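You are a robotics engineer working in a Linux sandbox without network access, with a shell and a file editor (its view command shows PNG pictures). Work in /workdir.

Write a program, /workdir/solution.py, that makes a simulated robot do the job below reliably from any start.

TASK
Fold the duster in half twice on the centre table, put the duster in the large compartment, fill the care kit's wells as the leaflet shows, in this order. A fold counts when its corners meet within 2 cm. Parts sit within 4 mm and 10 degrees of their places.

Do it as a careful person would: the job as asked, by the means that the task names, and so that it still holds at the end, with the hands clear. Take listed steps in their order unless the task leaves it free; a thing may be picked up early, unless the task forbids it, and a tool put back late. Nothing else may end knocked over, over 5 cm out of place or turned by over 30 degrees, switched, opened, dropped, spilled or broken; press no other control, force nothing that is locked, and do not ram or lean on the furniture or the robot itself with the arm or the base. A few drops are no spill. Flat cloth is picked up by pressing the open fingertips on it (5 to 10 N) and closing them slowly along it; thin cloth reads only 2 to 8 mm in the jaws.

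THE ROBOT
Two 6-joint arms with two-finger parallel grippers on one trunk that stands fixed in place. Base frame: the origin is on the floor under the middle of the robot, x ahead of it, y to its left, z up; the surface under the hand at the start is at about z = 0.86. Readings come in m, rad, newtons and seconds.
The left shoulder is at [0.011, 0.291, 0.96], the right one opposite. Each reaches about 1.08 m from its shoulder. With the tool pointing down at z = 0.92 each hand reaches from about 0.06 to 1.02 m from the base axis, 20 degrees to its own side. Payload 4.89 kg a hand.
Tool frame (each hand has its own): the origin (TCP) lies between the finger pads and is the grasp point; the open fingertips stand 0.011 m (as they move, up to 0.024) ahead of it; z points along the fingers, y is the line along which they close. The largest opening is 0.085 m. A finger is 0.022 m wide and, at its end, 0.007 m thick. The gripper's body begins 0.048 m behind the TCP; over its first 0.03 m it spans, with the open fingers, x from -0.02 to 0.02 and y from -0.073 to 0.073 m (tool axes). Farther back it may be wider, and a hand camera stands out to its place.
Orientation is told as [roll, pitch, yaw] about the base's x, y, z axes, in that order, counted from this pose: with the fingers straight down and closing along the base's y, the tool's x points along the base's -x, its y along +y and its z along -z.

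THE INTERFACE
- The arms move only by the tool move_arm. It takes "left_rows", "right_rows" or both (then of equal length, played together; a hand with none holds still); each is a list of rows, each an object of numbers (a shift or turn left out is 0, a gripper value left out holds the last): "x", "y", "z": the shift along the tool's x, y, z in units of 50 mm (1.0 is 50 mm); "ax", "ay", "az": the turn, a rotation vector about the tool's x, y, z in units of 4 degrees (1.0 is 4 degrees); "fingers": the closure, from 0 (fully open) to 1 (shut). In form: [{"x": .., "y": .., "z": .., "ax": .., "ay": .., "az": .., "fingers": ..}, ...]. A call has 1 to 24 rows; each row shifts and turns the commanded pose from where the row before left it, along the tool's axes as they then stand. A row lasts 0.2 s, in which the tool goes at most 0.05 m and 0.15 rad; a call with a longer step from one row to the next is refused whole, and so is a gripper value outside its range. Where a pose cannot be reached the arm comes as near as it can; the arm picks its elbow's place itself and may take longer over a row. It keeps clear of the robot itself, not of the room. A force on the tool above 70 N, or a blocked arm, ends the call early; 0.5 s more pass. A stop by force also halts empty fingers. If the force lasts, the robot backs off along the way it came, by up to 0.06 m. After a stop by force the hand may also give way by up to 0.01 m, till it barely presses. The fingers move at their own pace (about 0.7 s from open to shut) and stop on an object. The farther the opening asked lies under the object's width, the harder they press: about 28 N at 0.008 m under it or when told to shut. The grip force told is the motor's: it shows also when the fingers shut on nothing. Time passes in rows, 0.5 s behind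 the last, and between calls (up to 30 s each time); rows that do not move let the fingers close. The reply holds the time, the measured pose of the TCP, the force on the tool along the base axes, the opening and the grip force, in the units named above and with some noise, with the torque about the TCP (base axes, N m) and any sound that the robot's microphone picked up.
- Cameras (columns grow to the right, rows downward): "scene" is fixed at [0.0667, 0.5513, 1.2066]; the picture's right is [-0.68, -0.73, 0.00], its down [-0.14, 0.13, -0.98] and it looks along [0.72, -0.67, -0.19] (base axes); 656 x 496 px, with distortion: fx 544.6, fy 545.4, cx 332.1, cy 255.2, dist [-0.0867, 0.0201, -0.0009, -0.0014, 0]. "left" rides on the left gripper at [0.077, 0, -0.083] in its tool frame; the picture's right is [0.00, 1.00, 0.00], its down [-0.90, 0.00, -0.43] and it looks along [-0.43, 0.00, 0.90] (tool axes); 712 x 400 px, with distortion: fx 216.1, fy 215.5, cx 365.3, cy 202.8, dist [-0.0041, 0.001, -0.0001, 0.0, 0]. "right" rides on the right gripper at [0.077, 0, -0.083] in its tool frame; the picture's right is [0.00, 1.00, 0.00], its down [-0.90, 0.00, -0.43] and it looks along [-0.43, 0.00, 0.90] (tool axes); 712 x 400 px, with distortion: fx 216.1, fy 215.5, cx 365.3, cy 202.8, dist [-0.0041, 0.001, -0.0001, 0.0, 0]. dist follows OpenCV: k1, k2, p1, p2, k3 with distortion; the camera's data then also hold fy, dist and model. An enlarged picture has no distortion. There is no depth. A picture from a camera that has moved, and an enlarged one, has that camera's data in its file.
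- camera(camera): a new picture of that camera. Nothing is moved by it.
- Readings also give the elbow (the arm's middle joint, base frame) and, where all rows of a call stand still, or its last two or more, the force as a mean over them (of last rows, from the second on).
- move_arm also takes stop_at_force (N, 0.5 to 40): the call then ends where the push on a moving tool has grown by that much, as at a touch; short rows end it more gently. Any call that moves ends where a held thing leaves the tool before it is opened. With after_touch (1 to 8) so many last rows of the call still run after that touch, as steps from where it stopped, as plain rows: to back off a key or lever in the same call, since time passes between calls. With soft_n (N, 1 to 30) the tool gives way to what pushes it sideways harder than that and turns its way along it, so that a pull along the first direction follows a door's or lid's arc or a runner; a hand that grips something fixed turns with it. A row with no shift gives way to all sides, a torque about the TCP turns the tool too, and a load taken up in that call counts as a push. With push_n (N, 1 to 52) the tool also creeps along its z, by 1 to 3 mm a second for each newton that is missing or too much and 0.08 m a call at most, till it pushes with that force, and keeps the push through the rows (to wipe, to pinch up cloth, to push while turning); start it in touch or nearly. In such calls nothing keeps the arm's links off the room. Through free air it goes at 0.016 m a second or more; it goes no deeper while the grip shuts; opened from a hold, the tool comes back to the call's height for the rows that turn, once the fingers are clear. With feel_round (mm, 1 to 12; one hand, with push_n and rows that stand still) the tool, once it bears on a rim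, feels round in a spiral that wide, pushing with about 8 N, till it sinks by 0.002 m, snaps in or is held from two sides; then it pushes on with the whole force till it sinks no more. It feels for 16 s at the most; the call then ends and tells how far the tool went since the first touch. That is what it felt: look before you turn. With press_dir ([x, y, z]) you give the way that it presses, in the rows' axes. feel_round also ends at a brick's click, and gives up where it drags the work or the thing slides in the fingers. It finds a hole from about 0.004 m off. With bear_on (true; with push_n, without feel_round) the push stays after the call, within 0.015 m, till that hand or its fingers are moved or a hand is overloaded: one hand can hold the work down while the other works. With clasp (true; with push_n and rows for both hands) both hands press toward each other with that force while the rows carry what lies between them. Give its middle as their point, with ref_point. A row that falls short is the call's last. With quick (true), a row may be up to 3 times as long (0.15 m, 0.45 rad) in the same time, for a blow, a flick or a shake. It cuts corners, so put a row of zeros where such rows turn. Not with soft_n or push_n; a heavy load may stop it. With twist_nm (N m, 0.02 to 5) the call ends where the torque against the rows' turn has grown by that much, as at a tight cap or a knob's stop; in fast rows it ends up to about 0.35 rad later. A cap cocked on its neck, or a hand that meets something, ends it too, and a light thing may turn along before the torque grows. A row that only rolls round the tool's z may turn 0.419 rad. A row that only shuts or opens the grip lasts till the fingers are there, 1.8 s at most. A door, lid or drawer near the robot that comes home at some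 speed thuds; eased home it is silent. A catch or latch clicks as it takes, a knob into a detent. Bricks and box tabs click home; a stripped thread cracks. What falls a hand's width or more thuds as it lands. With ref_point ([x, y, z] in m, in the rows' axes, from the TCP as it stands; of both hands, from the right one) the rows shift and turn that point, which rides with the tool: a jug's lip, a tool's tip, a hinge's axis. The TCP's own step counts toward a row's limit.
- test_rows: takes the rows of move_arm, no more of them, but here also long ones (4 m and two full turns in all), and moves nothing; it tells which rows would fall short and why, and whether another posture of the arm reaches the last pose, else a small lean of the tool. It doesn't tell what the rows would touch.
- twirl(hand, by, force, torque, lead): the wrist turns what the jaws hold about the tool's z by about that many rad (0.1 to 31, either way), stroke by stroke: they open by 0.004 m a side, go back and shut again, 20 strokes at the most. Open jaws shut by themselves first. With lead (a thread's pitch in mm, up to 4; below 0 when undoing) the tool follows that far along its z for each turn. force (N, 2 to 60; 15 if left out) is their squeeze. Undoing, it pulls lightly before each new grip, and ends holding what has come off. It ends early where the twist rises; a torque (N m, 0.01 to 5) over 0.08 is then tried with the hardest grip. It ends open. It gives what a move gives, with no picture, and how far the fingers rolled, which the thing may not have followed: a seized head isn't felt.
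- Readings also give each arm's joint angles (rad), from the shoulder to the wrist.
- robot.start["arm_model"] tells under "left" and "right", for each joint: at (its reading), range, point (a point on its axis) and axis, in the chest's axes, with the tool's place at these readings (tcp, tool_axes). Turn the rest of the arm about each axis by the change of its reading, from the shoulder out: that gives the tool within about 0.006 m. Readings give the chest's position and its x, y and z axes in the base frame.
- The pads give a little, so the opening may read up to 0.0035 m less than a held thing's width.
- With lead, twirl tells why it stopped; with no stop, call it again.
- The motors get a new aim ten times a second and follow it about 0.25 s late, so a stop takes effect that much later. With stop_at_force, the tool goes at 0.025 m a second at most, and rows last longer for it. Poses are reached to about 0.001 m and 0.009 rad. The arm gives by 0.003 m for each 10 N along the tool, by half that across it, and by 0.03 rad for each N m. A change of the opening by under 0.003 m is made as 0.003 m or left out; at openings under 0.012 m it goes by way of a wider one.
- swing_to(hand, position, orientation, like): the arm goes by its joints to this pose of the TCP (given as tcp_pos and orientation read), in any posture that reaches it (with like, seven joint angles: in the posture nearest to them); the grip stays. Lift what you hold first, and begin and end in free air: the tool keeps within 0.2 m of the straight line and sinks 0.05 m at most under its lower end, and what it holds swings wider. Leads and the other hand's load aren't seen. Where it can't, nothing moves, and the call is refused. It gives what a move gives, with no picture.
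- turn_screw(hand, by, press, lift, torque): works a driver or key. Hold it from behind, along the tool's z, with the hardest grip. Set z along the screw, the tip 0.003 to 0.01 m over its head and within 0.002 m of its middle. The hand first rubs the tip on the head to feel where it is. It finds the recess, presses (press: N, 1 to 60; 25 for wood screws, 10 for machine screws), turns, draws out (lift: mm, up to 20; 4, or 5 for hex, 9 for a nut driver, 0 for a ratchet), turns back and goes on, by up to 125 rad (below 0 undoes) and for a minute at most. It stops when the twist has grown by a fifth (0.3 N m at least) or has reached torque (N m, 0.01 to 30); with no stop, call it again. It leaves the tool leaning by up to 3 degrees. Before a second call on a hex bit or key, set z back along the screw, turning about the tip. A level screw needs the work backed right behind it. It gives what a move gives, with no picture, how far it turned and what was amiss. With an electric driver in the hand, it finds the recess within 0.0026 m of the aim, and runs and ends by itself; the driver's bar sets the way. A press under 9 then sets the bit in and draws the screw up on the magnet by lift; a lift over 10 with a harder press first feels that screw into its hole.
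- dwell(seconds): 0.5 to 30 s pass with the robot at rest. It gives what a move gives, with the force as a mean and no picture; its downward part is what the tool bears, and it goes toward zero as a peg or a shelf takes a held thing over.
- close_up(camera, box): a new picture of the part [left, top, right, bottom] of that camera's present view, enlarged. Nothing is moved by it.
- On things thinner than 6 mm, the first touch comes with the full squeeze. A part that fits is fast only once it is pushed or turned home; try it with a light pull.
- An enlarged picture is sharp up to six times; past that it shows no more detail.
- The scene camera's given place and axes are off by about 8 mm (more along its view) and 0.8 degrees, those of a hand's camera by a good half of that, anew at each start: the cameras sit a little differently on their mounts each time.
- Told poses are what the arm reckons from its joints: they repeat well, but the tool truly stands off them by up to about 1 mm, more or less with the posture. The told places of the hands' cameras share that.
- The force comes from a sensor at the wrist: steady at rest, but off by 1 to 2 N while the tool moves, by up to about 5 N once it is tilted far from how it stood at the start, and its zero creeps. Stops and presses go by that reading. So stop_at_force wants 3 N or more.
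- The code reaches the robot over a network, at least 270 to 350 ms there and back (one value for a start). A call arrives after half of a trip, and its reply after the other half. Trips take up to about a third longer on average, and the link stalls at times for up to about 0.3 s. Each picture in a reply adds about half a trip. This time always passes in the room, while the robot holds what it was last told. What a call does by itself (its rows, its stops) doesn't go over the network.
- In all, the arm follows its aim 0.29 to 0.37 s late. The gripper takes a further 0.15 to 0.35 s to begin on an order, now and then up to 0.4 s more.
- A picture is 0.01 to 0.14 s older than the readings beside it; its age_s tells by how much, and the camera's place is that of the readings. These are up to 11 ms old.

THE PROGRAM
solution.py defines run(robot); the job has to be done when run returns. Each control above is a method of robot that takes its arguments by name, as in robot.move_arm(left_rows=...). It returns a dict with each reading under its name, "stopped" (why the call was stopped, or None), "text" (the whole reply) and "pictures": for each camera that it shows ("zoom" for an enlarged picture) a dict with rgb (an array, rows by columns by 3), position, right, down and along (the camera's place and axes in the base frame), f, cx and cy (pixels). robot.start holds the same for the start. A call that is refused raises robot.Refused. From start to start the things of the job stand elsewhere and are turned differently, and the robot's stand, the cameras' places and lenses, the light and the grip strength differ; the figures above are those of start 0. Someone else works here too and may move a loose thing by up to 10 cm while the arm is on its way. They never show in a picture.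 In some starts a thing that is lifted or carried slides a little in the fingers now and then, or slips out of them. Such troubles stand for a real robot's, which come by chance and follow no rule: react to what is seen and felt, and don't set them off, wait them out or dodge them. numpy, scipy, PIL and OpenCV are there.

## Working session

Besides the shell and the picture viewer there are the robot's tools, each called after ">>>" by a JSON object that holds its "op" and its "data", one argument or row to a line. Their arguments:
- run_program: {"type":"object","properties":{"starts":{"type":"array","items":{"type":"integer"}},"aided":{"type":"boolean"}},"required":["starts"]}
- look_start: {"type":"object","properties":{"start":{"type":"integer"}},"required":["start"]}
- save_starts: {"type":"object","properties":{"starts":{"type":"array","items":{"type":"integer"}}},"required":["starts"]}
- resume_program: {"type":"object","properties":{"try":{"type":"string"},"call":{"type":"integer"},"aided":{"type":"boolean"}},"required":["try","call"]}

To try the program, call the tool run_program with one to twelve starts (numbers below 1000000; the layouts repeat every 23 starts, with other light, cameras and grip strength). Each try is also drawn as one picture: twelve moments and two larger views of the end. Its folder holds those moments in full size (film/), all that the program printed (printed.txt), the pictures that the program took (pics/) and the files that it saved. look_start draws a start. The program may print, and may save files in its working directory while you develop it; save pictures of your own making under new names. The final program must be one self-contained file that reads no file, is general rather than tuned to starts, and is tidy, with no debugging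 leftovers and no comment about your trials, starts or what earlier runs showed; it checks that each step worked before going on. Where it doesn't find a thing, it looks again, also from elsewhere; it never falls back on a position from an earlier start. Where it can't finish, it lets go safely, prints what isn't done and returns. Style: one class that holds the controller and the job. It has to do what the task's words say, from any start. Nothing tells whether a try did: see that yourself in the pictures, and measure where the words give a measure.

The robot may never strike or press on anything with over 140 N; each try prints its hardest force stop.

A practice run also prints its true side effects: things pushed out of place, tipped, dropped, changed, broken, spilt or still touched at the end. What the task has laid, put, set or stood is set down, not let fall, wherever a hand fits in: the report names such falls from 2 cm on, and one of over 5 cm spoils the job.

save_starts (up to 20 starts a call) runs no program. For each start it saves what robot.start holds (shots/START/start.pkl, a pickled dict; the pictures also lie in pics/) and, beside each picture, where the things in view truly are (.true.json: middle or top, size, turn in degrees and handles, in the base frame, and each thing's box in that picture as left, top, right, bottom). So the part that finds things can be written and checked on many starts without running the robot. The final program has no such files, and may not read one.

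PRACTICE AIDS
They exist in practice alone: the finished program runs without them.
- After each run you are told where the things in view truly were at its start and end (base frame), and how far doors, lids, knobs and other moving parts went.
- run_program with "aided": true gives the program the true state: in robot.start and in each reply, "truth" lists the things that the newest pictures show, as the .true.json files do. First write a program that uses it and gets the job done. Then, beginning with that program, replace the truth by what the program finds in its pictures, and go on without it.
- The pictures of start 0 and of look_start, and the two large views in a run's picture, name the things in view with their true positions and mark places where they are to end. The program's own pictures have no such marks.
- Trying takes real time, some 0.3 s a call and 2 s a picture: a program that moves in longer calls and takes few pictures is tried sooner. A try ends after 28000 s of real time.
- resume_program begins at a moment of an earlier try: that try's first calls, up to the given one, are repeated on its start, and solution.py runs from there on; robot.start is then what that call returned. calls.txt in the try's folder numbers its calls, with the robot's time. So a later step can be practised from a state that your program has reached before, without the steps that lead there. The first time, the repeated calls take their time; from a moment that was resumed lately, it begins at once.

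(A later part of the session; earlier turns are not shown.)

```bash
cd /workdir && cat src/00_head.py src/10_util.py src/15_cloth.py
```

```text
"""Fold the duster twice, stow it in the care kit and fill the kit's wells."""
import itertools

import cv2
import numpy as np
from scipy import ndimage
from scipy.optimize import least_squares
from scipy.spatial.transform import Rotation

HANDS = ("right", "left")
UP = np.array([0.0, 0.0, 1.0])
TOOL_DOWN = np.diag([-1.0, 1.0, -1.0])
CORNERS = np.array(list(itertools.product((-1.0, 1.0), repeat=3)))

# Arms and grippers (m).
SIDE = {"right": 1.0, "left": -1.0}
SHOULDER = {"right": np.array([0.06, -0.42, 0.96]), "left": np.array([0.06, 0.42, 0.96])}
UPPER_ARM, FOREARM, WRIST_ASIDE, WRIST_LINK, WRIST_TO_TCP = 0.425, 0.392, 0.134, 0.1, 0.242
STRETCH = 0.803
FULL_OPENING = 0.085
CAMERA_MOUNT = np.array([0.077, 0.0, -0.083])
CAMERA_AXES = np.array([[0.0, -0.903, -0.43], [1.0, 0.0, 0.0], [0.0, -0.43, 0.903]])
CLEAR_SIGHT = np.array([-0.15, 0.0, 0.989])

# Heights (m), and rectangles (near, far, right, left) measured from the middle of the case.
TABLE, BOARD, CASE_FLOOR, PLATE, RIM = 0.86, 0.87, 0.875, 0.89, 0.896
BOARD_SIZE = np.array([0.296, 0.444])
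CASE_AREA = (-0.105, 0.105, -0.165, 0.165)
PLATE_AREA = (-0.1, 0.1, -0.16, -0.048)
COMPARTMENT_AREA = (-0.1, 0.1, -0.042, 0.16)
UNSEEN = np.array([1.0, 0.0, TABLE]), np.eye(3), np.array([0.5, 1.0, 0.11])

# The leaflet's parts in its order: the well's place in the case, the cylinders (radius, from, to, colour)
# that make up the part, and whether a lid's seam marks its top.
PARTS = {
    "fret oil": {"well": (0.072, -0.132), "seam": False,
                 "shape": [(0.013, 0.0, 0.054, "yellow"), (0.0088, 0.064, 0.082, "black")]},
    "polish": {"well": (0.072, -0.076), "seam": False,
               "shape": [(0.017, 0.0, 0.07, "blue"), (0.0088, 0.08, 0.1, "black")]},
    "slide": {"well": (0.024, -0.132), "seam": False, "shape": [(0.012, 0.0, 0.058, "brass")]},
    "brush": {"well": (0.024, -0.076), "seam": False,
              "shape": [(0.0105, 0.0, 0.046, "green"), (0.0113, 0.046, 0.0715, "bristle")]},
    "lube stick": {"well": (-0.024, -0.132), "seam": True, "shape": [(0.009, 0.0, 0.046, "black")]},
    "pin tube": {"well": (-0.024, -0.076), "seam": True, "shape": [(0.011, 0.0, 0.05, "purple")]},
    "wax pot": {"well": (-0.072, -0.132), "seam": True, "shape": [(0.015, 0.0, 0.036, "white")]},
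    "pick tin": {"well": (-0.072, -0.076), "seam": True, "shape": [(0.018, 0.0, 0.034, "red")]},
}
WELL_PLAY = 0.0008
CARRY_STEP = 0.016
SEAM = 0.8
SURE, LIKELY = 0.45, 0.22
TAKING_ROOM, LEAVING_ROOM, SAG = 0.014, 0.007, 0.005

# The duster's side, and where it is pinched: how far beside a corner, how far within the hem and from what opening.
DUSTER = 0.296
BESIDE, WITHIN, PINCH_OPENING = 0.016, 0.013, 0.038

# The fingertips' way (ahead, up) to lay the folded duster in the compartment, measured from the middle of its floor.
STOW_PATH = (-0.15, 0.19), (-0.08, 0.125), (0.035, 0.045), (0.062, 0.016)
P = {"deep": 0.0, "push": 7, "open": 0.045, "hem": 0.028, "crease": 0.024, "back": 0.022, "open4": 0.052}

# Ranges of hue (degrees), saturation and brightness, with the grey board as white, and the step in tone
# to be expected at a thing's edge; the most telling colours first.
COLOURS = {
    "blue": ((200, 245), (0.25, 2), (0.1, 9), 0.35),
    "purple": ((255, 305), (0.2, 2), (0.1, 9), 0.35),
    "red": ((-15, 13), (0.35, 2), (0.2, 9), 0.35),
    "green": ((75, 165), (0.15, 2), (0.1, 9), 0.35),
    "yellow": ((40, 66), (0.42, 2), (0.4, 9), 0.3),
    "brass": ((29, 54), (0.52, 2), (-1, 9), 0.35),
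    "bristle": ((10, 44), (0.12, 0.55), (-1, 0.78), 0.5),
    "black": ((-99, 999), (-1, 0.42), (-1, 0.7), 0.7),
    "white": ((-99, 999), (-1, 0.22), (0.8, 9), 0.2),
}


class Trouble(Exception):
    """A step did not work out."""


def vec(*numbers):
    return np.array(numbers, float)


def unit(v):
    return v / np.maximum(np.linalg.norm(v, axis=-1, keepdims=True), 1e-12)


def heading(angle):
    return vec(np.cos(angle), np.sin(angle), 0.0)


def at_height(point, z):
    return vec(point[0], point[1], z)


def turn(rotation_vector):
    return Rotation.from_rotvec(rotation_vector).as_matrix()


def tool_axes(pointing, closing):
    """The tool's axes, as columns, for a pointing and a closing direction."""
    z = unit(pointing)
    y = unit(closing - np.sum(closing * z, -1, keepdims=True) * z)
    return np.stack([np.cross(y, z), y, z], -1)


def tip_ahead(opening):
    """How far the fingertips stand ahead of the TCP."""
    return np.interp(opening, [0.0, 0.021, 0.042, 0.064, 0.085], [0.024, 0.0235, 0.0215, 0.0175, 0.011])


def project(view, points):
    """Pixels at which a view shows points of the base frame."""
    local = (points - view["position"]) @ view["axes"]
    depth = np.maximum(local[..., 2], 1e-3)
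    x, y = local[..., 0] / depth, local[..., 1] / depth
    k1, k2, p1, p2, k3 = view["dist"]
    r2 = np.minimum(x * x + y * y, 5.0)
    gain = 1 + r2 * (k1 + r2 * (k2 + r2 * k3))
    u = x * gain + 2 * p1 * x * y + p2 * (r2 + 2 * x * x)
    v = y * gain + 2 * p2 * x * y + p1 * (r2 + 2 * y * y)
    return np.stack([u, v], -1) * view["focal"] + view["centre"]


def sample(image, pixels):
    """Bilinear values of an image at a two-dimensional array of pixels."""
    pixels = np.clip(pixels, -10, 4000).astype(np.float32)
    return cv2.remap(image, pixels, None, cv2.INTER_LINEAR, borderMode=cv2.BORDER_CONSTANT)


def box_distance(points, box):
    """Signed distance of points from a box (centre, axes, half sizes)."""
    centre, axes, half = box
    beyond = np.abs((points - centre) @ axes) - half
    return np.linalg.norm(np.maximum(beyond, 0), axis=-1) + np.minimum(beyond.max(-1), 0)


def placed(frame, points):
    """Base-frame places of points given in a level frame (x, y, turn)."""
    return at_height(frame, 0) + points @ turn(frame[2] * UP).T


def in_frame(frame, points):
    return (points - at_height(frame, 0)) @ turn(frame[2] * UP)


def box_on(frame, area, bottom, top):
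    near, far, right, left = area
    return (placed(frame, vec(near + far, right + left, bottom + top) / 2), turn(frame[2] * UP),
            vec(far - near, left - right, top - bottom) / 2)


def freedom(axis, rise=1e-5, lean=1e-4):
    """The shifts and turns, as rows of their likely size, by which a resting part may be off its supposed pose."""
    if axis[2] > 0.99:
        return np.diag([0.02, 0.02, rise]), lean * np.eye(3)[:2]
    tipping = unit(np.cross(axis, UP))
    return np.diag([0.02, 0.02, rise]), np.array([lean * tipping, 0.15 * np.cross(axis, tipping)])


def inside(points, area, margin=0.0):
    near, far, right, left = area
    return ((points[..., 0] > near - margin) & (points[..., 0] < far + margin)
            & (points[..., 1] > right - margin) & (points[..., 1] < left + margin))


def widened(area, by, aside=None):
    aside = by if aside is None else aside
    return area[0] - by, area[1] + by, area[2] - aside, area[3] + aside


def grid(area, step, z):
    near, far, right, left = area
    x, y = np.meshgrid(np.arange(near, far, step), np.arange(right, left, step), indexing="ij")
    return np.stack([x, y, np.full_like(x, z)], -1)


def pixels_per_metre(view, point):
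    return view["focal"][0] / np.maximum((point - view["position"]) @ view["axes"][:, 2], 0.03)


def likeness(view, colour):
    """How well each pixel fits a colour, from 0 to 1."""
    if colour not in view["likeness"]:
        fit = 1.0
        for channel, (low, high), softness in zip(cv2.split(view["hsv"]), COLOURS[colour][:3], (8, 0.12, 0.25)):
            fit = fit * np.clip(0.5 + np.minimum(channel - low, high - channel) / softness, 0, 1)
        view["likeness"][colour] = fit.astype(np.float32)
    return view["likeness"][colour]


def outline(view, foot, axis, cylinder, count=8, head=None):
    """For arrays of cylinders: points on the outline, their pixels, outward normals and shares of its length.

    What a head (a second cylinder, further up the axis) covers or joins has no share.
    """
    radius, low, high = cylinder[:3]
    eye = view["position"] - foot
    along = np.sum(eye * axis, -1, keepdims=True)
    near = unit(eye - along * axis + 1e-9)
    grazing = np.arccos(np.minimum(radius / np.maximum(np.sum(eye * near, -1, keepdims=True), 1e-9), 1))
    arc, line = np.linspace(-1, 1, 2 * count, endpoint=False), np.linspace(0, 1, count, endpoint=False)
    angle = np.concatenate([np.where(along > high, np.pi + arc * (np.pi - grazing), -arc * grazing), 0 * line - grazing,
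                            np.where(along < low, np.pi - arc * (np.pi - grazing), arc * grazing), 0 * line + grazing], -1)
    height = np.concatenate([0 * arc + high, high + line * (low - high), 0 * arc + low, low + line * (high - low)])
    points = (foot[:, None] + height[:, None] * axis[:, None] + radius * np.cos(angle)[..., None] * near[:, None]
              + radius * np.sin(angle)[..., None] * np.cross(axis, near)[:, None])
    pixels = project(view, points)
    tangent = np.roll(pixels[:, ::2], -1, 1) - pixels[:, ::2]
    points, pixels = points[:, 1::2], pixels[:, 1::2]
    normal = tangent[..., ::-1] * vec(1, -1)
    normal *= np.sign(np.sum(normal * (pixels - pixels.mean(1, keepdims=True)), (1, 2)))[:, None, None]
    length = np.linalg.norm(normal, axis=-1) * ((grazing > 0) | (angle[:, 1::2] != 0))
    share = length / np.maximum(length.sum(1, keepdims=True), 1e-9)
    if head is not None:
        height = height[1::2]
        share = share * ((height < high) | (along > high + np.sum(eye * near, -1, keepdims=True)))
        for level in np.linspace(head[1], head[2], 3):
            sight = points + ((level - height) / np.maximum(along - height, 1e-3))[..., None] * (view["position"] - points)
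            share = share * (np.linalg.norm(sight - (foot + level * axis)[:, None], axis=-1) > head[0] + 0.0005)
    return points, pixels, unit(normal), share


def nearest_edges(image, pixels, normals, reach, tint=None, depth=0.0):
    """The strongest edge along each normal, near ones preferred: its pixel and its steepness.

    Without a tint the image has to brighten there; with one, edges with that tint a depth inside, and not outside, are preferred.
    """
    steps = np.arange(-np.ceil(reach) - 1, np.ceil(reach) + 1.1, 0.5)
    line = pixels[:, None] + steps[:, None] * normals[:, None]
    slope = 2 * np.gradient(sample(image, line), axis=1)
    appeal = 1 / (1 + (steps / reach) ** 2)
    if tint is not None:
        slope = np.linalg.norm(slope, axis=-1)
        within, without = (sample(tint, line + side * depth * normals[:, None]) for side in (-1, 1))
        appeal = appeal * (0.3 + within) * (1.3 - without)
    peak = (slope[:, 1:-1] >= slope[:, :-2]) & (slope[:, 1:-1] > slope[:, 2:])
    best = 1 + np.argmax(peak * (np.sqrt(np.maximum(slope, 0)) * appeal)[:, 1:-1], 1)
    before, at, after = (slope[np.arange(len(best)), best + k] for k in (-1, 0, 1))
    offset = steps[best] + np.clip(0.25 * (before - after) / np.minimum(before - 2 * at + after, -1e-9), -0.5, 0.5)
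    return pixels + offset[:, None] * normals, at * peak.any(1) * (np.abs(offset) <= reach)


def cloth_mask(colours, clipped, shown):
    """The largest patch that is redder than the wood, cut out along its sharpest border; None if there is none.

    The larger the share of the picture whose red is clipped, the more the lack of blue counts instead.
    """
    yellow = 0.12 + 0.4 * min(8 * clipped, 1)
    redness = colours @ np.float32([1, yellow - 1.35, 0.35 - yellow])
    smooth = cv2.blur(redness, (9, 9))[shown]
    wood, peak = np.percentile(smooth, (50, 99))
    wood = np.median(smooth[smooth <= (wood + peak) / 2])
    contrast = np.median(smooth[smooth >= 0.6 * wood + 0.4 * peak]) - wood
    level = (redness - wood) / max(contrast, 1e-3)
    labels, count = ndimage.label(ndimage.binary_opening((level > 0.55) & shown, iterations=5))
    if count == 0 or contrast < 0.1:
        return None
    core = labels == 1 + np.argmax(np.bincount(labels.ravel())[1:])
    table = ndimage.binary_erosion(level < 0.25, iterations=2) | ~shown | (ndimage.distance_transform_edt(~core) > 45)
    image = np.dstack([np.clip(60 + 130 * level, 0, 255).astype(np.uint8)] * 3)
    flooded = cv2.watershed(image, np.where(core, 2, table).astype(np.int32))
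    return ndimage.binary_opening(ndimage.binary_fill_holes(flooded == 2), iterations=2)


def border_of(mask):
    """Points round a mask (row, column, 0), anticlockwise and one cell apart."""
    contour = max(cv2.findContours(mask.astype(np.uint8), cv2.RETR_EXTERNAL, cv2.CHAIN_APPROX_NONE)[0], key=len)
    points = ndimage.gaussian_filter1d(contour[:, 0, ::-1].astype(float), 1.5, axis=0, mode="wrap")
    points = np.vstack([points, points[0]])
    along = np.concatenate([[0], np.cumsum(np.linalg.norm(np.diff(points, axis=0), axis=1))])
    steps = np.arange(0, along[-1], 1.0)
    points = np.stack([np.interp(steps, along, points[:, 0]), np.interp(steps, along, points[:, 1]), 0 * steps], 1)
    return points + np.cross(unit(np.roll(points, -2, 0) - np.roll(points, 2, 0)), UP)


def stretch_of(border, first, last):
    """The border's points from one index to another, either way round."""
    way = 1 if last > first else -1
    return border[np.arange(first, last + way, way) % len(border)]


def line_through(points):
    """The middle and the direction of a row of points, and how far they stray from that line."""
    middle = points.mean(0)
    _, spread, axes = np.linalg.svd(points - middle, full_matrices=False)
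    return middle, axes[0] * np.sign(axes[0] @ (points[-1] - points[0])), spread[1] / np.sqrt(len(points))


def corners_of(border):
    """The border's sharp outward turns: where their sides meet, the ways along them and how square they are (0 to 1)."""
    before, after = unit(border - np.roll(border, 12, 0)), unit(np.roll(border, -12, 0) - border)
    turning = np.arctan2(np.cross(before, after)[:, 2], np.sum(before * after, 1))
    corners = []
    for index in np.flatnonzero((turning > 0.6) & (turning == ndimage.maximum_filter1d(turning, 25, mode="wrap"))):
        (a, back, wavy), (b, on, wavier) = (line_through(stretch_of(border, index + 6 * way, index + 36 * way)) for way in (-1, 1))
        angle = np.arccos(np.clip(back @ on, -1, 1))
        point = a + back * np.cross(b - a, on)[2] / np.cross(back, on)[2] if 0.5 < angle < 2.3 else border[index]
        gap = np.linalg.norm(point - border[index])
        square = np.exp(-((angle - np.pi / 2) / 0.35) ** 2 - (wavy ** 2 + wavier ** 2) / 0.0012 ** 2 - (gap / 0.009) ** 2)
        corners.append({"index": index, "point": point if gap < 0.008 else border[index], "sides": {-1: back, 1: on},
                        "inward": np.cross(UP, unit(before[index] + after[index])), "square": square, "angle": angle, "wavy": np.hypot(wavy, wavier), "gap": gap})
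    return corners


def straight_run(border, index, way):
    """Over how many points the border runs straight on from an index."""
    points = stretch_of(border, index + 4 * way, index + 310 * way) - border[(index + 4 * way) % len(border)]
    for count in range(20, len(points), 2):
        if np.abs(np.cross(points[:count], unit(points[count]))[:, 2]).max() > 0.003 + 0.00003 * count:
            break
    return 4 + np.argmax(points[:count] @ unit(points[count // 2]) - np.abs(np.cross(points[:count], unit(points[3 * count // 4]))[:, 2]))
```

```bash
cd /workdir && cat src/20_motion.py src/dbg.py e12.py
```

```text
class CareKitJob:
    """The controller and the job."""

    def __init__(self, robot):
        self.robot = robot
        self.state = dict(robot.start)
        self.aim = {hand: self.pose(hand) for hand in HANDS}
        self.mount = {hand: np.zeros(6) for hand in HANDS}
        self.fixtures = {"table": [(vec(1.0, 0.0, TABLE - 0.5), np.eye(3), vec(0.6, 2.0, 0.5))]}
        self.white = {hand: None for hand in HANDS}
        self.case = None
        self.bench = None
        self.board = None
        self.zone = None
        self.lining = 0.0
        self.seated = set()
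        self.grip = None
        self.parts = {}
        self.load = {hand: None for hand in HANDS}

    # ---- readings and plain motion ----

    def call(self, control, **arguments):
        reply = getattr(self.robot, control)(**arguments)
        self.state.update(reply)
        return reply

    def pose(self, hand):
        axes = Rotation.from_euler("xyz", self.state[hand + "_orientation"]).as_matrix() @ TOOL_DOWN
        return vec(*self.state[hand + "_tcp_pos"]), axes

    def width(self, hand):
        return self.state[hand + "_grip_width"]

    def play(self, paths, opening=None, **options):
        """Runs paths of equal length (hand: positions, axes); returns why they stopped, if they did."""
        rows = {}
        for hand, (points, axes) in paths.items():
            before = np.concatenate([[self.aim[hand][1]], axes[:-1]])
            steps = np.diff(points, axis=0, prepend=[self.aim[hand][0]])
            shifts = np.einsum("nij,ni->nj", before, steps) / 0.05
            turns = Rotation.from_matrix(before.transpose(0, 2, 1) @ axes).as_rotvec(degrees=True) / 4
            rows[hand] = [dict(zip(("x", "y", "z", "ax", "ay", "az"), map(float, row)))
                          for row in np.hstack([shifts, turns])]
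            if opening is not None:
                for row, value in zip(rows[hand], np.broadcast_to(opening, len(points))):
                    row["fingers"] = float(np.clip(1 - value / FULL_OPENING, 0, 1))
        stop = None
        for first in range(0, len(points), 24):
            reply = self.call("move_arm", **{hand + "_rows": rows[hand][first:first + 24] for hand in rows}, **options)
            stop = reply["stopped"] or ("out of reach" if "out of reach" in reply["text"] else None)
            if stop:
                break
        for hand, (points, axes) in paths.items():
            measured = self.pose(hand)
            strayed = np.linalg.norm(measured[0] - points[-1]) > 0.0025 or np.abs(measured[1] - axes[-1]).max() > 0.03
            self.aim[hand] = measured if stop or strayed else (points[-1], axes[-1])
        return stop

    def trace(self, ways, step=0.045, swing=0.13):
        """Row poses from the present aims through waypoints (each hand: pose), clear of the wrist's end stops."""
        now = {hand: self.aim[hand] for hand in ways[0]}
        pieces = {hand: [] for hand in now}
        for way in ways:
            ends, count = {}, 1
            for hand, (point, axes) in way.items():
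                both = np.array([now[hand][0], point]), np.array([now[hand][1], axes])
                roll = self.skeleton(hand, *both)["roll"]
                ends[hand] = both[0], both[1][:, :, 2], roll
                angle = max(Rotation.from_matrix(both[1][0].T @ axes).magnitude(), abs(roll[1] - roll[0]))
                count = max(count, int(np.ceil(max(np.linalg.norm(point - both[0][0]) / step, angle / swing) - 1e-6)))
            while True:
                share = np.linspace(0, 1, count + 1)[:, None]
                piece = {hand: self.rolled(hand, *(e[0] + share * (e[1] - e[0]) for e in ends[hand])) for hand in way}
                fastest = max(Rotation.from_matrix(axes[:-1].transpose(0, 2, 1) @ axes[1:]).magnitude().max()
                              for _, axes in piece.values())
                if fastest < 0.147 or count > 200:
                    break
                count += 1
            for hand, (points, axes) in piece.items():
                arm = self.skeleton(hand, points, axes)
                points = points - np.maximum(arm["stretch"] - STRETCH - 0.004, 0)[:, None] * unit(arm["root"] - SHOULDER[hand])
                pieces[hand].append((points[1:], axes[1:]))
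            now = way
        return {hand: tuple(np.concatenate(column) for column in zip(*pieces[hand])) for hand in pieces}

    def move(self, ways, step=0.045, opening=None, **options):
        return self.play(self.trace(ways, step), opening, **options)

    def shift(self, hands, by, **options):
        return self.move([{hand: (self.aim[hand][0] + by, self.aim[hand][1]) for hand in hands}], **options)

    def stay(self, hands, rows, opening=None, **options):
        return self.play({hand: tuple(np.repeat([a], rows, 0) for a in self.aim[hand]) for hand in hands},
                         opening, **options)

    # ---- arm model and clearances ----

    @staticmethod
    def skeleton(hand, points, axes):
        """The arm's joints, its stretch and the wrist's roll for arrays of tool poses."""
        pointing = axes[..., 2]
        wrist = points - WRIST_TO_TCP * pointing
        out = wrist - SHOULDER[hand]
        aside = np.arcsin(WRIST_ASIDE / np.maximum(np.hypot(out[:, 0], out[:, 1]), 0.2))
        azimuth = np.arctan2(out[:, 1], out[:, 0]) - SIDE[hand] * aside
        ahead = np.stack([np.cos(azimuth), np.sin(azimuth), 0 * azimuth], -1)
        across = np.cross(UP, ahead)
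        link = unit(np.cross(pointing, across))
        knuckle = wrist - WRIST_LINK * link
        root = knuckle - SIDE[hand] * WRIST_ASIDE * across
        span = root - SHOULDER[hand]
        stretch = np.linalg.norm(span, axis=-1)
        along = (stretch ** 2 + UPPER_ARM ** 2 - FOREARM ** 2) / (2 * stretch)
        rise = np.sqrt(np.maximum(UPPER_ARM ** 2 - along ** 2, 0))
        elbow = SHOULDER[hand] + along[:, None] * unit(span) + rise[:, None] * np.cross(unit(span), across)
        side = np.cross(pointing, link)
        roll = np.arctan2(-np.sum(axes[..., 0] * side, -1), -np.sum(axes[..., 0] * link, -1))
        return {"wrist": wrist, "link": link, "side": side, "knuckle": knuckle, "root": root, "elbow": elbow,
                "aside": knuckle - root, "stretch": stretch, "roll": roll, "skew": np.abs(np.sum(pointing * across, -1))}

    def rolled(self, hand, points, pointing, roll):
        """Tool poses from positions, pointing directions and the wrist's roll."""
        pointing = unit(pointing)
        arm = self.skeleton(hand, points, np.stack([pointing] * 3, -1))
        x = -np.cos(roll) * arm["link"] - np.sin(roll) * arm["side"]
        return points, np.stack([x, np.cross(pointing, x), pointing], -1)

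    def reachable(self, hand, points, axes, stretch=STRETCH):
        arm = self.skeleton(hand, points, axes)
        return ((arm["stretch"] < stretch) & (arm["stretch"] > 0.2) & (np.abs(arm["roll"]) < 2.95)
                & (arm["skew"] < 0.9) & (arm["link"][:, 2] > -0.9))

    @staticmethod
    def finger_balls(opening):
        """Balls (x, y, z, radius in the tool frame) that outline the two fingers' ends."""
        half, tip = opening / 2, tip_ahead(opening)
        outline = [(0.0, 0.0), (0.007, 0.0), (0.0125, 0.007), (0.0125, 0.022), (0.0125, 0.036), (0.0, 0.012), (0.0, 0.025)]
        return np.array([(x, s * (half + y), tip - back, 0.0)
                         for s in (-1, 1) for y, back in outline for x in (-0.011, 0.0, 0.011)])

    @staticmethod
    def hand_balls(opening):
        """Balls that outline the linkage, the gripper's body and the camera."""
        half, tip = opening / 2, tip_ahead(opening)
        bend = 0.05 + 0.08 * opening
        links = [(x, s * y, z, 0.011) for s in (-1, 1) for x in (-0.008, 0.008) for y, z in (
            (half + 0.004, tip - 0.046), (half + 0.022, tip - 0.051), ((half + 0.022 + bend) / 2, tip - 0.07),
            (bend + 0.002, tip - 0.09))]
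        body = [(0, -0.012, -0.066, 0.02), (0, 0.012, -0.066, 0.02), (0, -0.024, -0.087, 0.02), (0, 0.024, -0.087, 0.02),
                (-0.04, 0, -0.096, 0.021), (0.081, -0.008, -0.099, 0.022), (0.081, 0.008, -0.099, 0.022),
                (0.055, 0, -0.113, 0.012)]
        return np.array(links + body + [(0, 0, z, 0.043) for z in np.arange(-0.118, -0.28, -0.035)])

    def balls(self, hand, points, axes, opening, fingers=True, loaded=True):
        """Centres (pose, ball, 3) and radii of the balls that cover hand, load and arm."""
        local = [self.hand_balls(opening)]
        if fingers:
            local.append(self.finger_balls(opening))
            if loaded and self.load[hand] is not None:
                local.append(self.load[hand])
        local = np.vstack(local)
        arm = self.skeleton(hand, points, axes)
        bones = [(arm["wrist"], arm["knuckle"], (-0.2, 0.35, 0.7, 1.0), 0.046),
                 (arm["knuckle"], arm["root"], (0.33, 0.66, 1.0, 1.2), 0.046),
                 (arm["root"], arm["elbow"], np.arange(0.12, 0.9, 0.12), 0.046),
                 (arm["elbow"], arm["elbow"] + arm["aside"], (0.0, 0.5, 1.1), 0.07),
                 (arm["elbow"] + arm["aside"], SHOULDER[hand] + arm["aside"], (0.2, 0.4, 0.6), 0.065)]
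        joints = np.stack([a + share * (b - a) for a, b, shares, _ in bones for share in shares], 1)
        centres = np.concatenate([points[:, None] + local[:, :3] @ axes.transpose(0, 2, 1), joints], 1)
        return centres, np.concatenate([local[:, 3], [radius for *_, shares, radius in bones for _ in shares]])

    def distance(self, points, skip=()):
        """Signed distance of points from the known fixtures and parts."""
        nearest = np.full(points.shape[:-1], np.inf)
        for name, (solid, *hollows) in self.fixtures.items():
            if name not in skip:
                gaps = [box_distance(points, solid)] + [-box_distance(points, hollow) for hollow in hollows]
                nearest = np.minimum(nearest, np.max(gaps, 0))
        for name, part in self.parts.items():
            if name not in skip:
                nearest = np.minimum(nearest, self.part_distance(name, part, points))
        return nearest

    def part_distance(self, name, part, points):
        along = (points - part["foot"]) @ part["axis"]
        radial = np.sqrt(np.maximum(np.sum((points - part["foot"]) ** 2, -1) - along ** 2, 0))
        nearest = np.inf
        for radius, low, high, _ in PARTS[name]["shape"]:
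            a, b = radial - radius, np.maximum(low - along, along - high)
            nearest = np.minimum(nearest, np.hypot(np.maximum(a, 0), np.maximum(b, 0)) + np.minimum(np.maximum(a, b), 0))
        return nearest

    def clearance(self, hand, points, axes, opening, skip=(), loaded=True):
        centres, radii = self.balls(hand, points, axes, opening, loaded=loaded)
        return (self.distance(centres, skip) - radii).min(-1)

    @staticmethod
    def gap_between(first, second):
        """The gap between two sets of balls (centres, radii), pose by pose."""
        (a, ra), (b, rb) = first, second
        squares = np.sum(a * a, -1)[:, :, None] + np.sum(b * b, -1)[:, None] - 2 * a @ b.transpose(0, 2, 1)
        return (np.sqrt(np.maximum(squares, 0)) - ra[:, None] - rb).min((1, 2))

    def arms_apart(self, right, left, opening=0.04):
        """The gap between the two arms for pairs of poses."""
        return self.gap_between(*(self.balls(hand, *poses, opening, fingers=False) for hand, poses in zip(HANDS, (right, left))))

    def apart_from_other(self, hand, points, axes):
        poses = {other: tuple(a[None] for a in self.aim[other]) for other in HANDS}
        poses[hand] = points, axes
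        return self.arms_apart(poses["right"], poses["left"], FULL_OPENING)

    # ---- planned motion ----

    @staticmethod
    def leanings(axes, most=1.0):
        """The given tool axes leant in all directions, least lean first, and the angles of lean."""
        vectors = np.array([np.zeros(3)] + [angle * heading(direction) for angle in np.arange(0.1, most + 0.01, 0.1)
                                            for direction in np.arange(12) * np.pi / 6])
        return turn(vectors) @ axes, np.linalg.norm(vectors, axis=1)

    def within_reach(self, hand, point, axes):
        """The pose at a point with the least lean from the given axes that the arm reaches."""
        leant, _ = self.leanings(axes)
        good = self.reachable(hand, np.broadcast_to(point, (len(leant), 3)), leant, STRETCH - 0.004)
        return point, leant[np.argmax(good)]

    def travel(self, goals, opening=None, skip=(), margin=0.012, step=0.045):
        """Takes one or both hands to poses on the lowest way that is clear of everything."""
        size = {hand: max(self.width(hand), opening or 0.0) for hand in goals}
        best = None
        for height, back in [(0, 0)] + list(itertools.product((*np.arange(0.93, 1.05, 0.015), 1.08, 1.13, 1.19), (0.0, 0.1))):
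            def over(hand, pose):
                home = unit(at_height(SHOULDER[hand] - pose[0], 0))
                return self.within_reach(hand, at_height(pose[0] + back * home, max(pose[0][2], height)), pose[1])
            ways = [{hand: over(hand, poses[hand]) for hand in goals} for poses in (self.aim, goals)] if height else []
            fine = self.trace(ways + [goals], 0.012, 0.06)
            score = np.inf
            for hand, path in fine.items():
                gaps = self.clearance(hand, *path, size[hand], skip)
                travelled = np.cumsum(np.linalg.norm(np.diff(path[0], axis=0, prepend=path[0][:1]), axis=1))
                wanted = np.minimum(gaps[0] + 0.1 * travelled, gaps[-1] + 0.1 * (travelled[-1] - travelled)) - 0.002
                score = min(score, (gaps - np.minimum(wanted, margin)).min())
                if not self.reachable(hand, *path, STRETCH + 0.006).all():
                    score = min(score, -0.05)
            apart = (self.arms_apart(fine["right"], fine["left"]) if len(goals) == 2
                     else self.apart_from_other(hand, *fine[hand]))
            score = min(score, apart.min() - min(0.01, apart[0], apart[-1]))
            if best is None or score > best[0]:
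                best = score, ways
            if score >= 0:
                break
        if best[0] < 0.004 - margin:
            raise Trouble("no clear way for the arm")
        stop = self.move(best[1] + [goals], step, opening)
        if stop:
            raise Trouble("the arm was stopped: " + stop)

    def rest_pose(self, hand):
        return vec(0.45, -SIDE[hand] * 0.36, 1.17), TOOL_DOWN

    def rest(self, *hands):
        away = {hand: self.rest_pose(hand) for hand in hands
                if np.linalg.norm(self.aim[hand][0] - self.rest_pose(hand)[0]) > 0.02}
        if away:
            self.travel(away)


import pickle, time, sys
_log = open('log.txt', 'w');_job=[];_dump=open('views.pkl','wb');LIMIT=[900]
def log(*a):
    _log.write('%4.0f '%(_job[0].state['time_s'] if _job else 0)+' '.join(str(np.round(x, 3 if np.abs(x).max()<1.5 else 1).tolist()) if isinstance(x, (np.ndarray, np.floating, float)) else str(x).replace('\n',' ')[:150] for x in a) + '\n'); _log.flush()
def thing(s, name):
    for t in s.state.get('truth', []):
        if t['name'] == name: s.__dict__.setdefault('_seen', {})[name] = t
    return s.__dict__.get('_seen', {}).get(name)
TN=dict(zip(PARTS,['fret oil bottle','polish bottle','guitar slide','dusting brush','lube stick','bridge pin tube','wax pot','pick tin']))
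def _err(s,name,part):
    t=[t for t in s.state.get('truth', []) if t['name']==TN[name]]
    if not t:return 'err ?'
    return 'err %s tilt %s/%.0f'%(np.round((part['foot']+part['axis']*s.length(name)/2-t[0]['centre'])*1000,1).tolist(),t[0]['tilt'],np.degrees(np.arccos(np.clip(part['axis'][2],-1,1))))
CareKitJob.err=_err
_init=CareKitJob.__init__
def _i(s,r):_init(s,r);_job.append(s)
CareKitJob.__init__=_i
_call=CareKitJob.call
def _c(s,control,**k):
    if s.state['time_s']-s.robot.start['time_s']>LIMIT[0]:raise RuntimeError('time limit')
    r=_call(s,control,**k)
    if 'out of reach' in r['text'] or (r['stopped'] and 'stop_at_force' not in k):
        log('STOP',r['stopped'],[l[:140] for l in r['text'].split('\n') if 'reach' in l][:1],[(round(float(a['stretch'][0]),3),round(float(a['roll'][0]),2)) for a in (s.skeleton(h,*(x[None] for x in s.pose(h))) for h in HANDS)])
    return r
CareKitJob.call=_c
_view=CareKitJob.view_of;_n=[0]
def _v(s,hand,picture):
    v=_view(s,hand,picture);f=sys._getframe(2);by=[]
    while f and len(by)<3:by.append(f.f_code.co_name);f=f.f_back
    d={k:v[k] for k in('hand','told','focal','centre','dist','tool','opening')};d['png']=cv2.imencode('.png',np.ascontiguousarray(v['rgb']),[cv2.IMWRITE_PNG_COMPRESSION,1])[1]
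    pickle.dump(dict(view=d,by=by,t=s.state['time_s'],truth=s.state.get('truth'),job={k:x for k,x in s.__dict__.items() if k not in('robot','state','_seen') and not callable(x)},state={k:x for k,x in s.state.items() if k not in('pictures','truth','text')}),_dump);_dump.flush()
    return v
CareKitJob.view_of=_v

def _note(s,tag):
    d=thing(s,'duster');o=vec(s.bench[0]+s.zone[0],s.bench[1]+s.zone[2],TABLE)
    f=lambda P:' '.join('(%d,%d,%d)'%tuple(np.round((vec(*p)-o)*1000)) for p in P)
    log(tag,d['lies_open'],f(d['own_corners']),'| tips',f(s.tips()),'w',vec(s.width('right'),s.width('left'))*1000+1e-3,'F',np.round([s.state[h+'_contact_force'] for h in HANDS]).astype(int).tolist() if tag in('pressed','taut','down') else '')
CareKitJob.note=_note
def _cerr(s,pts):
    C=np.array(thing(s,'duster')['own_corners'])[:,:2];D=np.linalg.norm(pts[:,None,:2]-C,axis=-1)
    return ' '.join('c%d:%d'%(d.argmin(),d.min()*1000) for d in D)+' span %d'%(np.linalg.norm(pts[1]-pts[0])*1000)
CareKitJob.cloth_err=_cerr

def _crerr(s,pts):
    C=np.array(thing(s,'duster')['own_corners'])[:,:2];n=np.cross(UP,unit(pts[1]-pts[0]))[:2]
    return 'side '+str(np.round((C-pts[0,:2])@n*1000).astype(int).tolist())+' span %d'%(np.linalg.norm(pts[1]-pts[0])*1000)
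CareKitJob.crease_err=_crerr
def guarded(f):
    def run(robot):
        import traceback
        try:f(robot)
        except Exception:_log.write(traceback.format_exc()[-700:]);_log.flush()
    return run
def tpose(t,c,n):
    m=vec(*t['centre']);h=CareKitJob.length(n)
    if t['tilt']<5:a=UP
    else:
        a=heading(np.radians(t['yaw']+90))
        rel=m-c;out=vec(0,1,0) if rel[1]>.17 else vec(0,-1,0) if (rel[1]<-.3 and abs(a[1])>.7) else vec(-1,0,0)
        if t['tilt']<60:a=np.cos(np.radians(t['tilt']))*UP+np.sin(np.radians(t['tilt']))*out
        else:a=a*np.sign(a@out)
    return {'foot':m-a*h/2,'axis':a,'mark':1}
def setup(s):
    for t in s.robot.start['truth']:thing(s,t['name']);s._seen=s.__dict__.get('_seen',{});s._seen.setdefault(t['name'],t)
    _c=s.call
    def call(control,**k):
        r=_c(control,**k)
        for t in r.get('truth') or []:s._seen[t['name']]=t
        return r
    s.call=call
    s.rest('left');s.find_case();s.rest('right');s.find_work_area()
    s.fixtures['unseen']=[UNSEEN];s.adjust_left_camera();del s.fixtures['unseen']
    s.parts={n:tpose(s._seen[m],placed(s.case,vec(0,.059,0)),n) for n,m in TN.items() if m in s._seen}
    s.rest('left');s.clear_work_area()
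@guarded
def run(robot):
    s=CareKitJob(robot);LIMIT[0]=1000;setup(s)
    rng=np.random.default_rng(int(abs(s.robot.start['left_tcp_pos'][0]*1e4)+abs(s.robot.start['right_tcp_pos'][1]*1e4)))
    while True:
        P.update(deep=float(rng.choice([0,.03])),open=float(rng.choice([.045,.056])),crease=float(rng.choice([.018,.028])),open4=float(rng.choice([.05,.062])))
        d=s.fold_duster()
        if s.state['time_s']>600:break
        try:
            s.stow(d,[(0.,s.over_the_edge(.135))]);d=s.see_duster();s.note("SEEN 4 %.2f %.3f %.3f"%(d['area']/DUSTER**2,*s.rectangle(d)[3:]))
            if s.state['time_s']>600:break
            s.spread(s.tip_holds(d))
        except Trouble as e:log('TROUBLE',e);s.let_down()
    s.stow(d);s.note('STOWED');s.rest('left');s.look('right',placed(s.case,vec(0,.06,CASE_FLOOR)),.3,vec(.13,.13,0));s.note('END')
```

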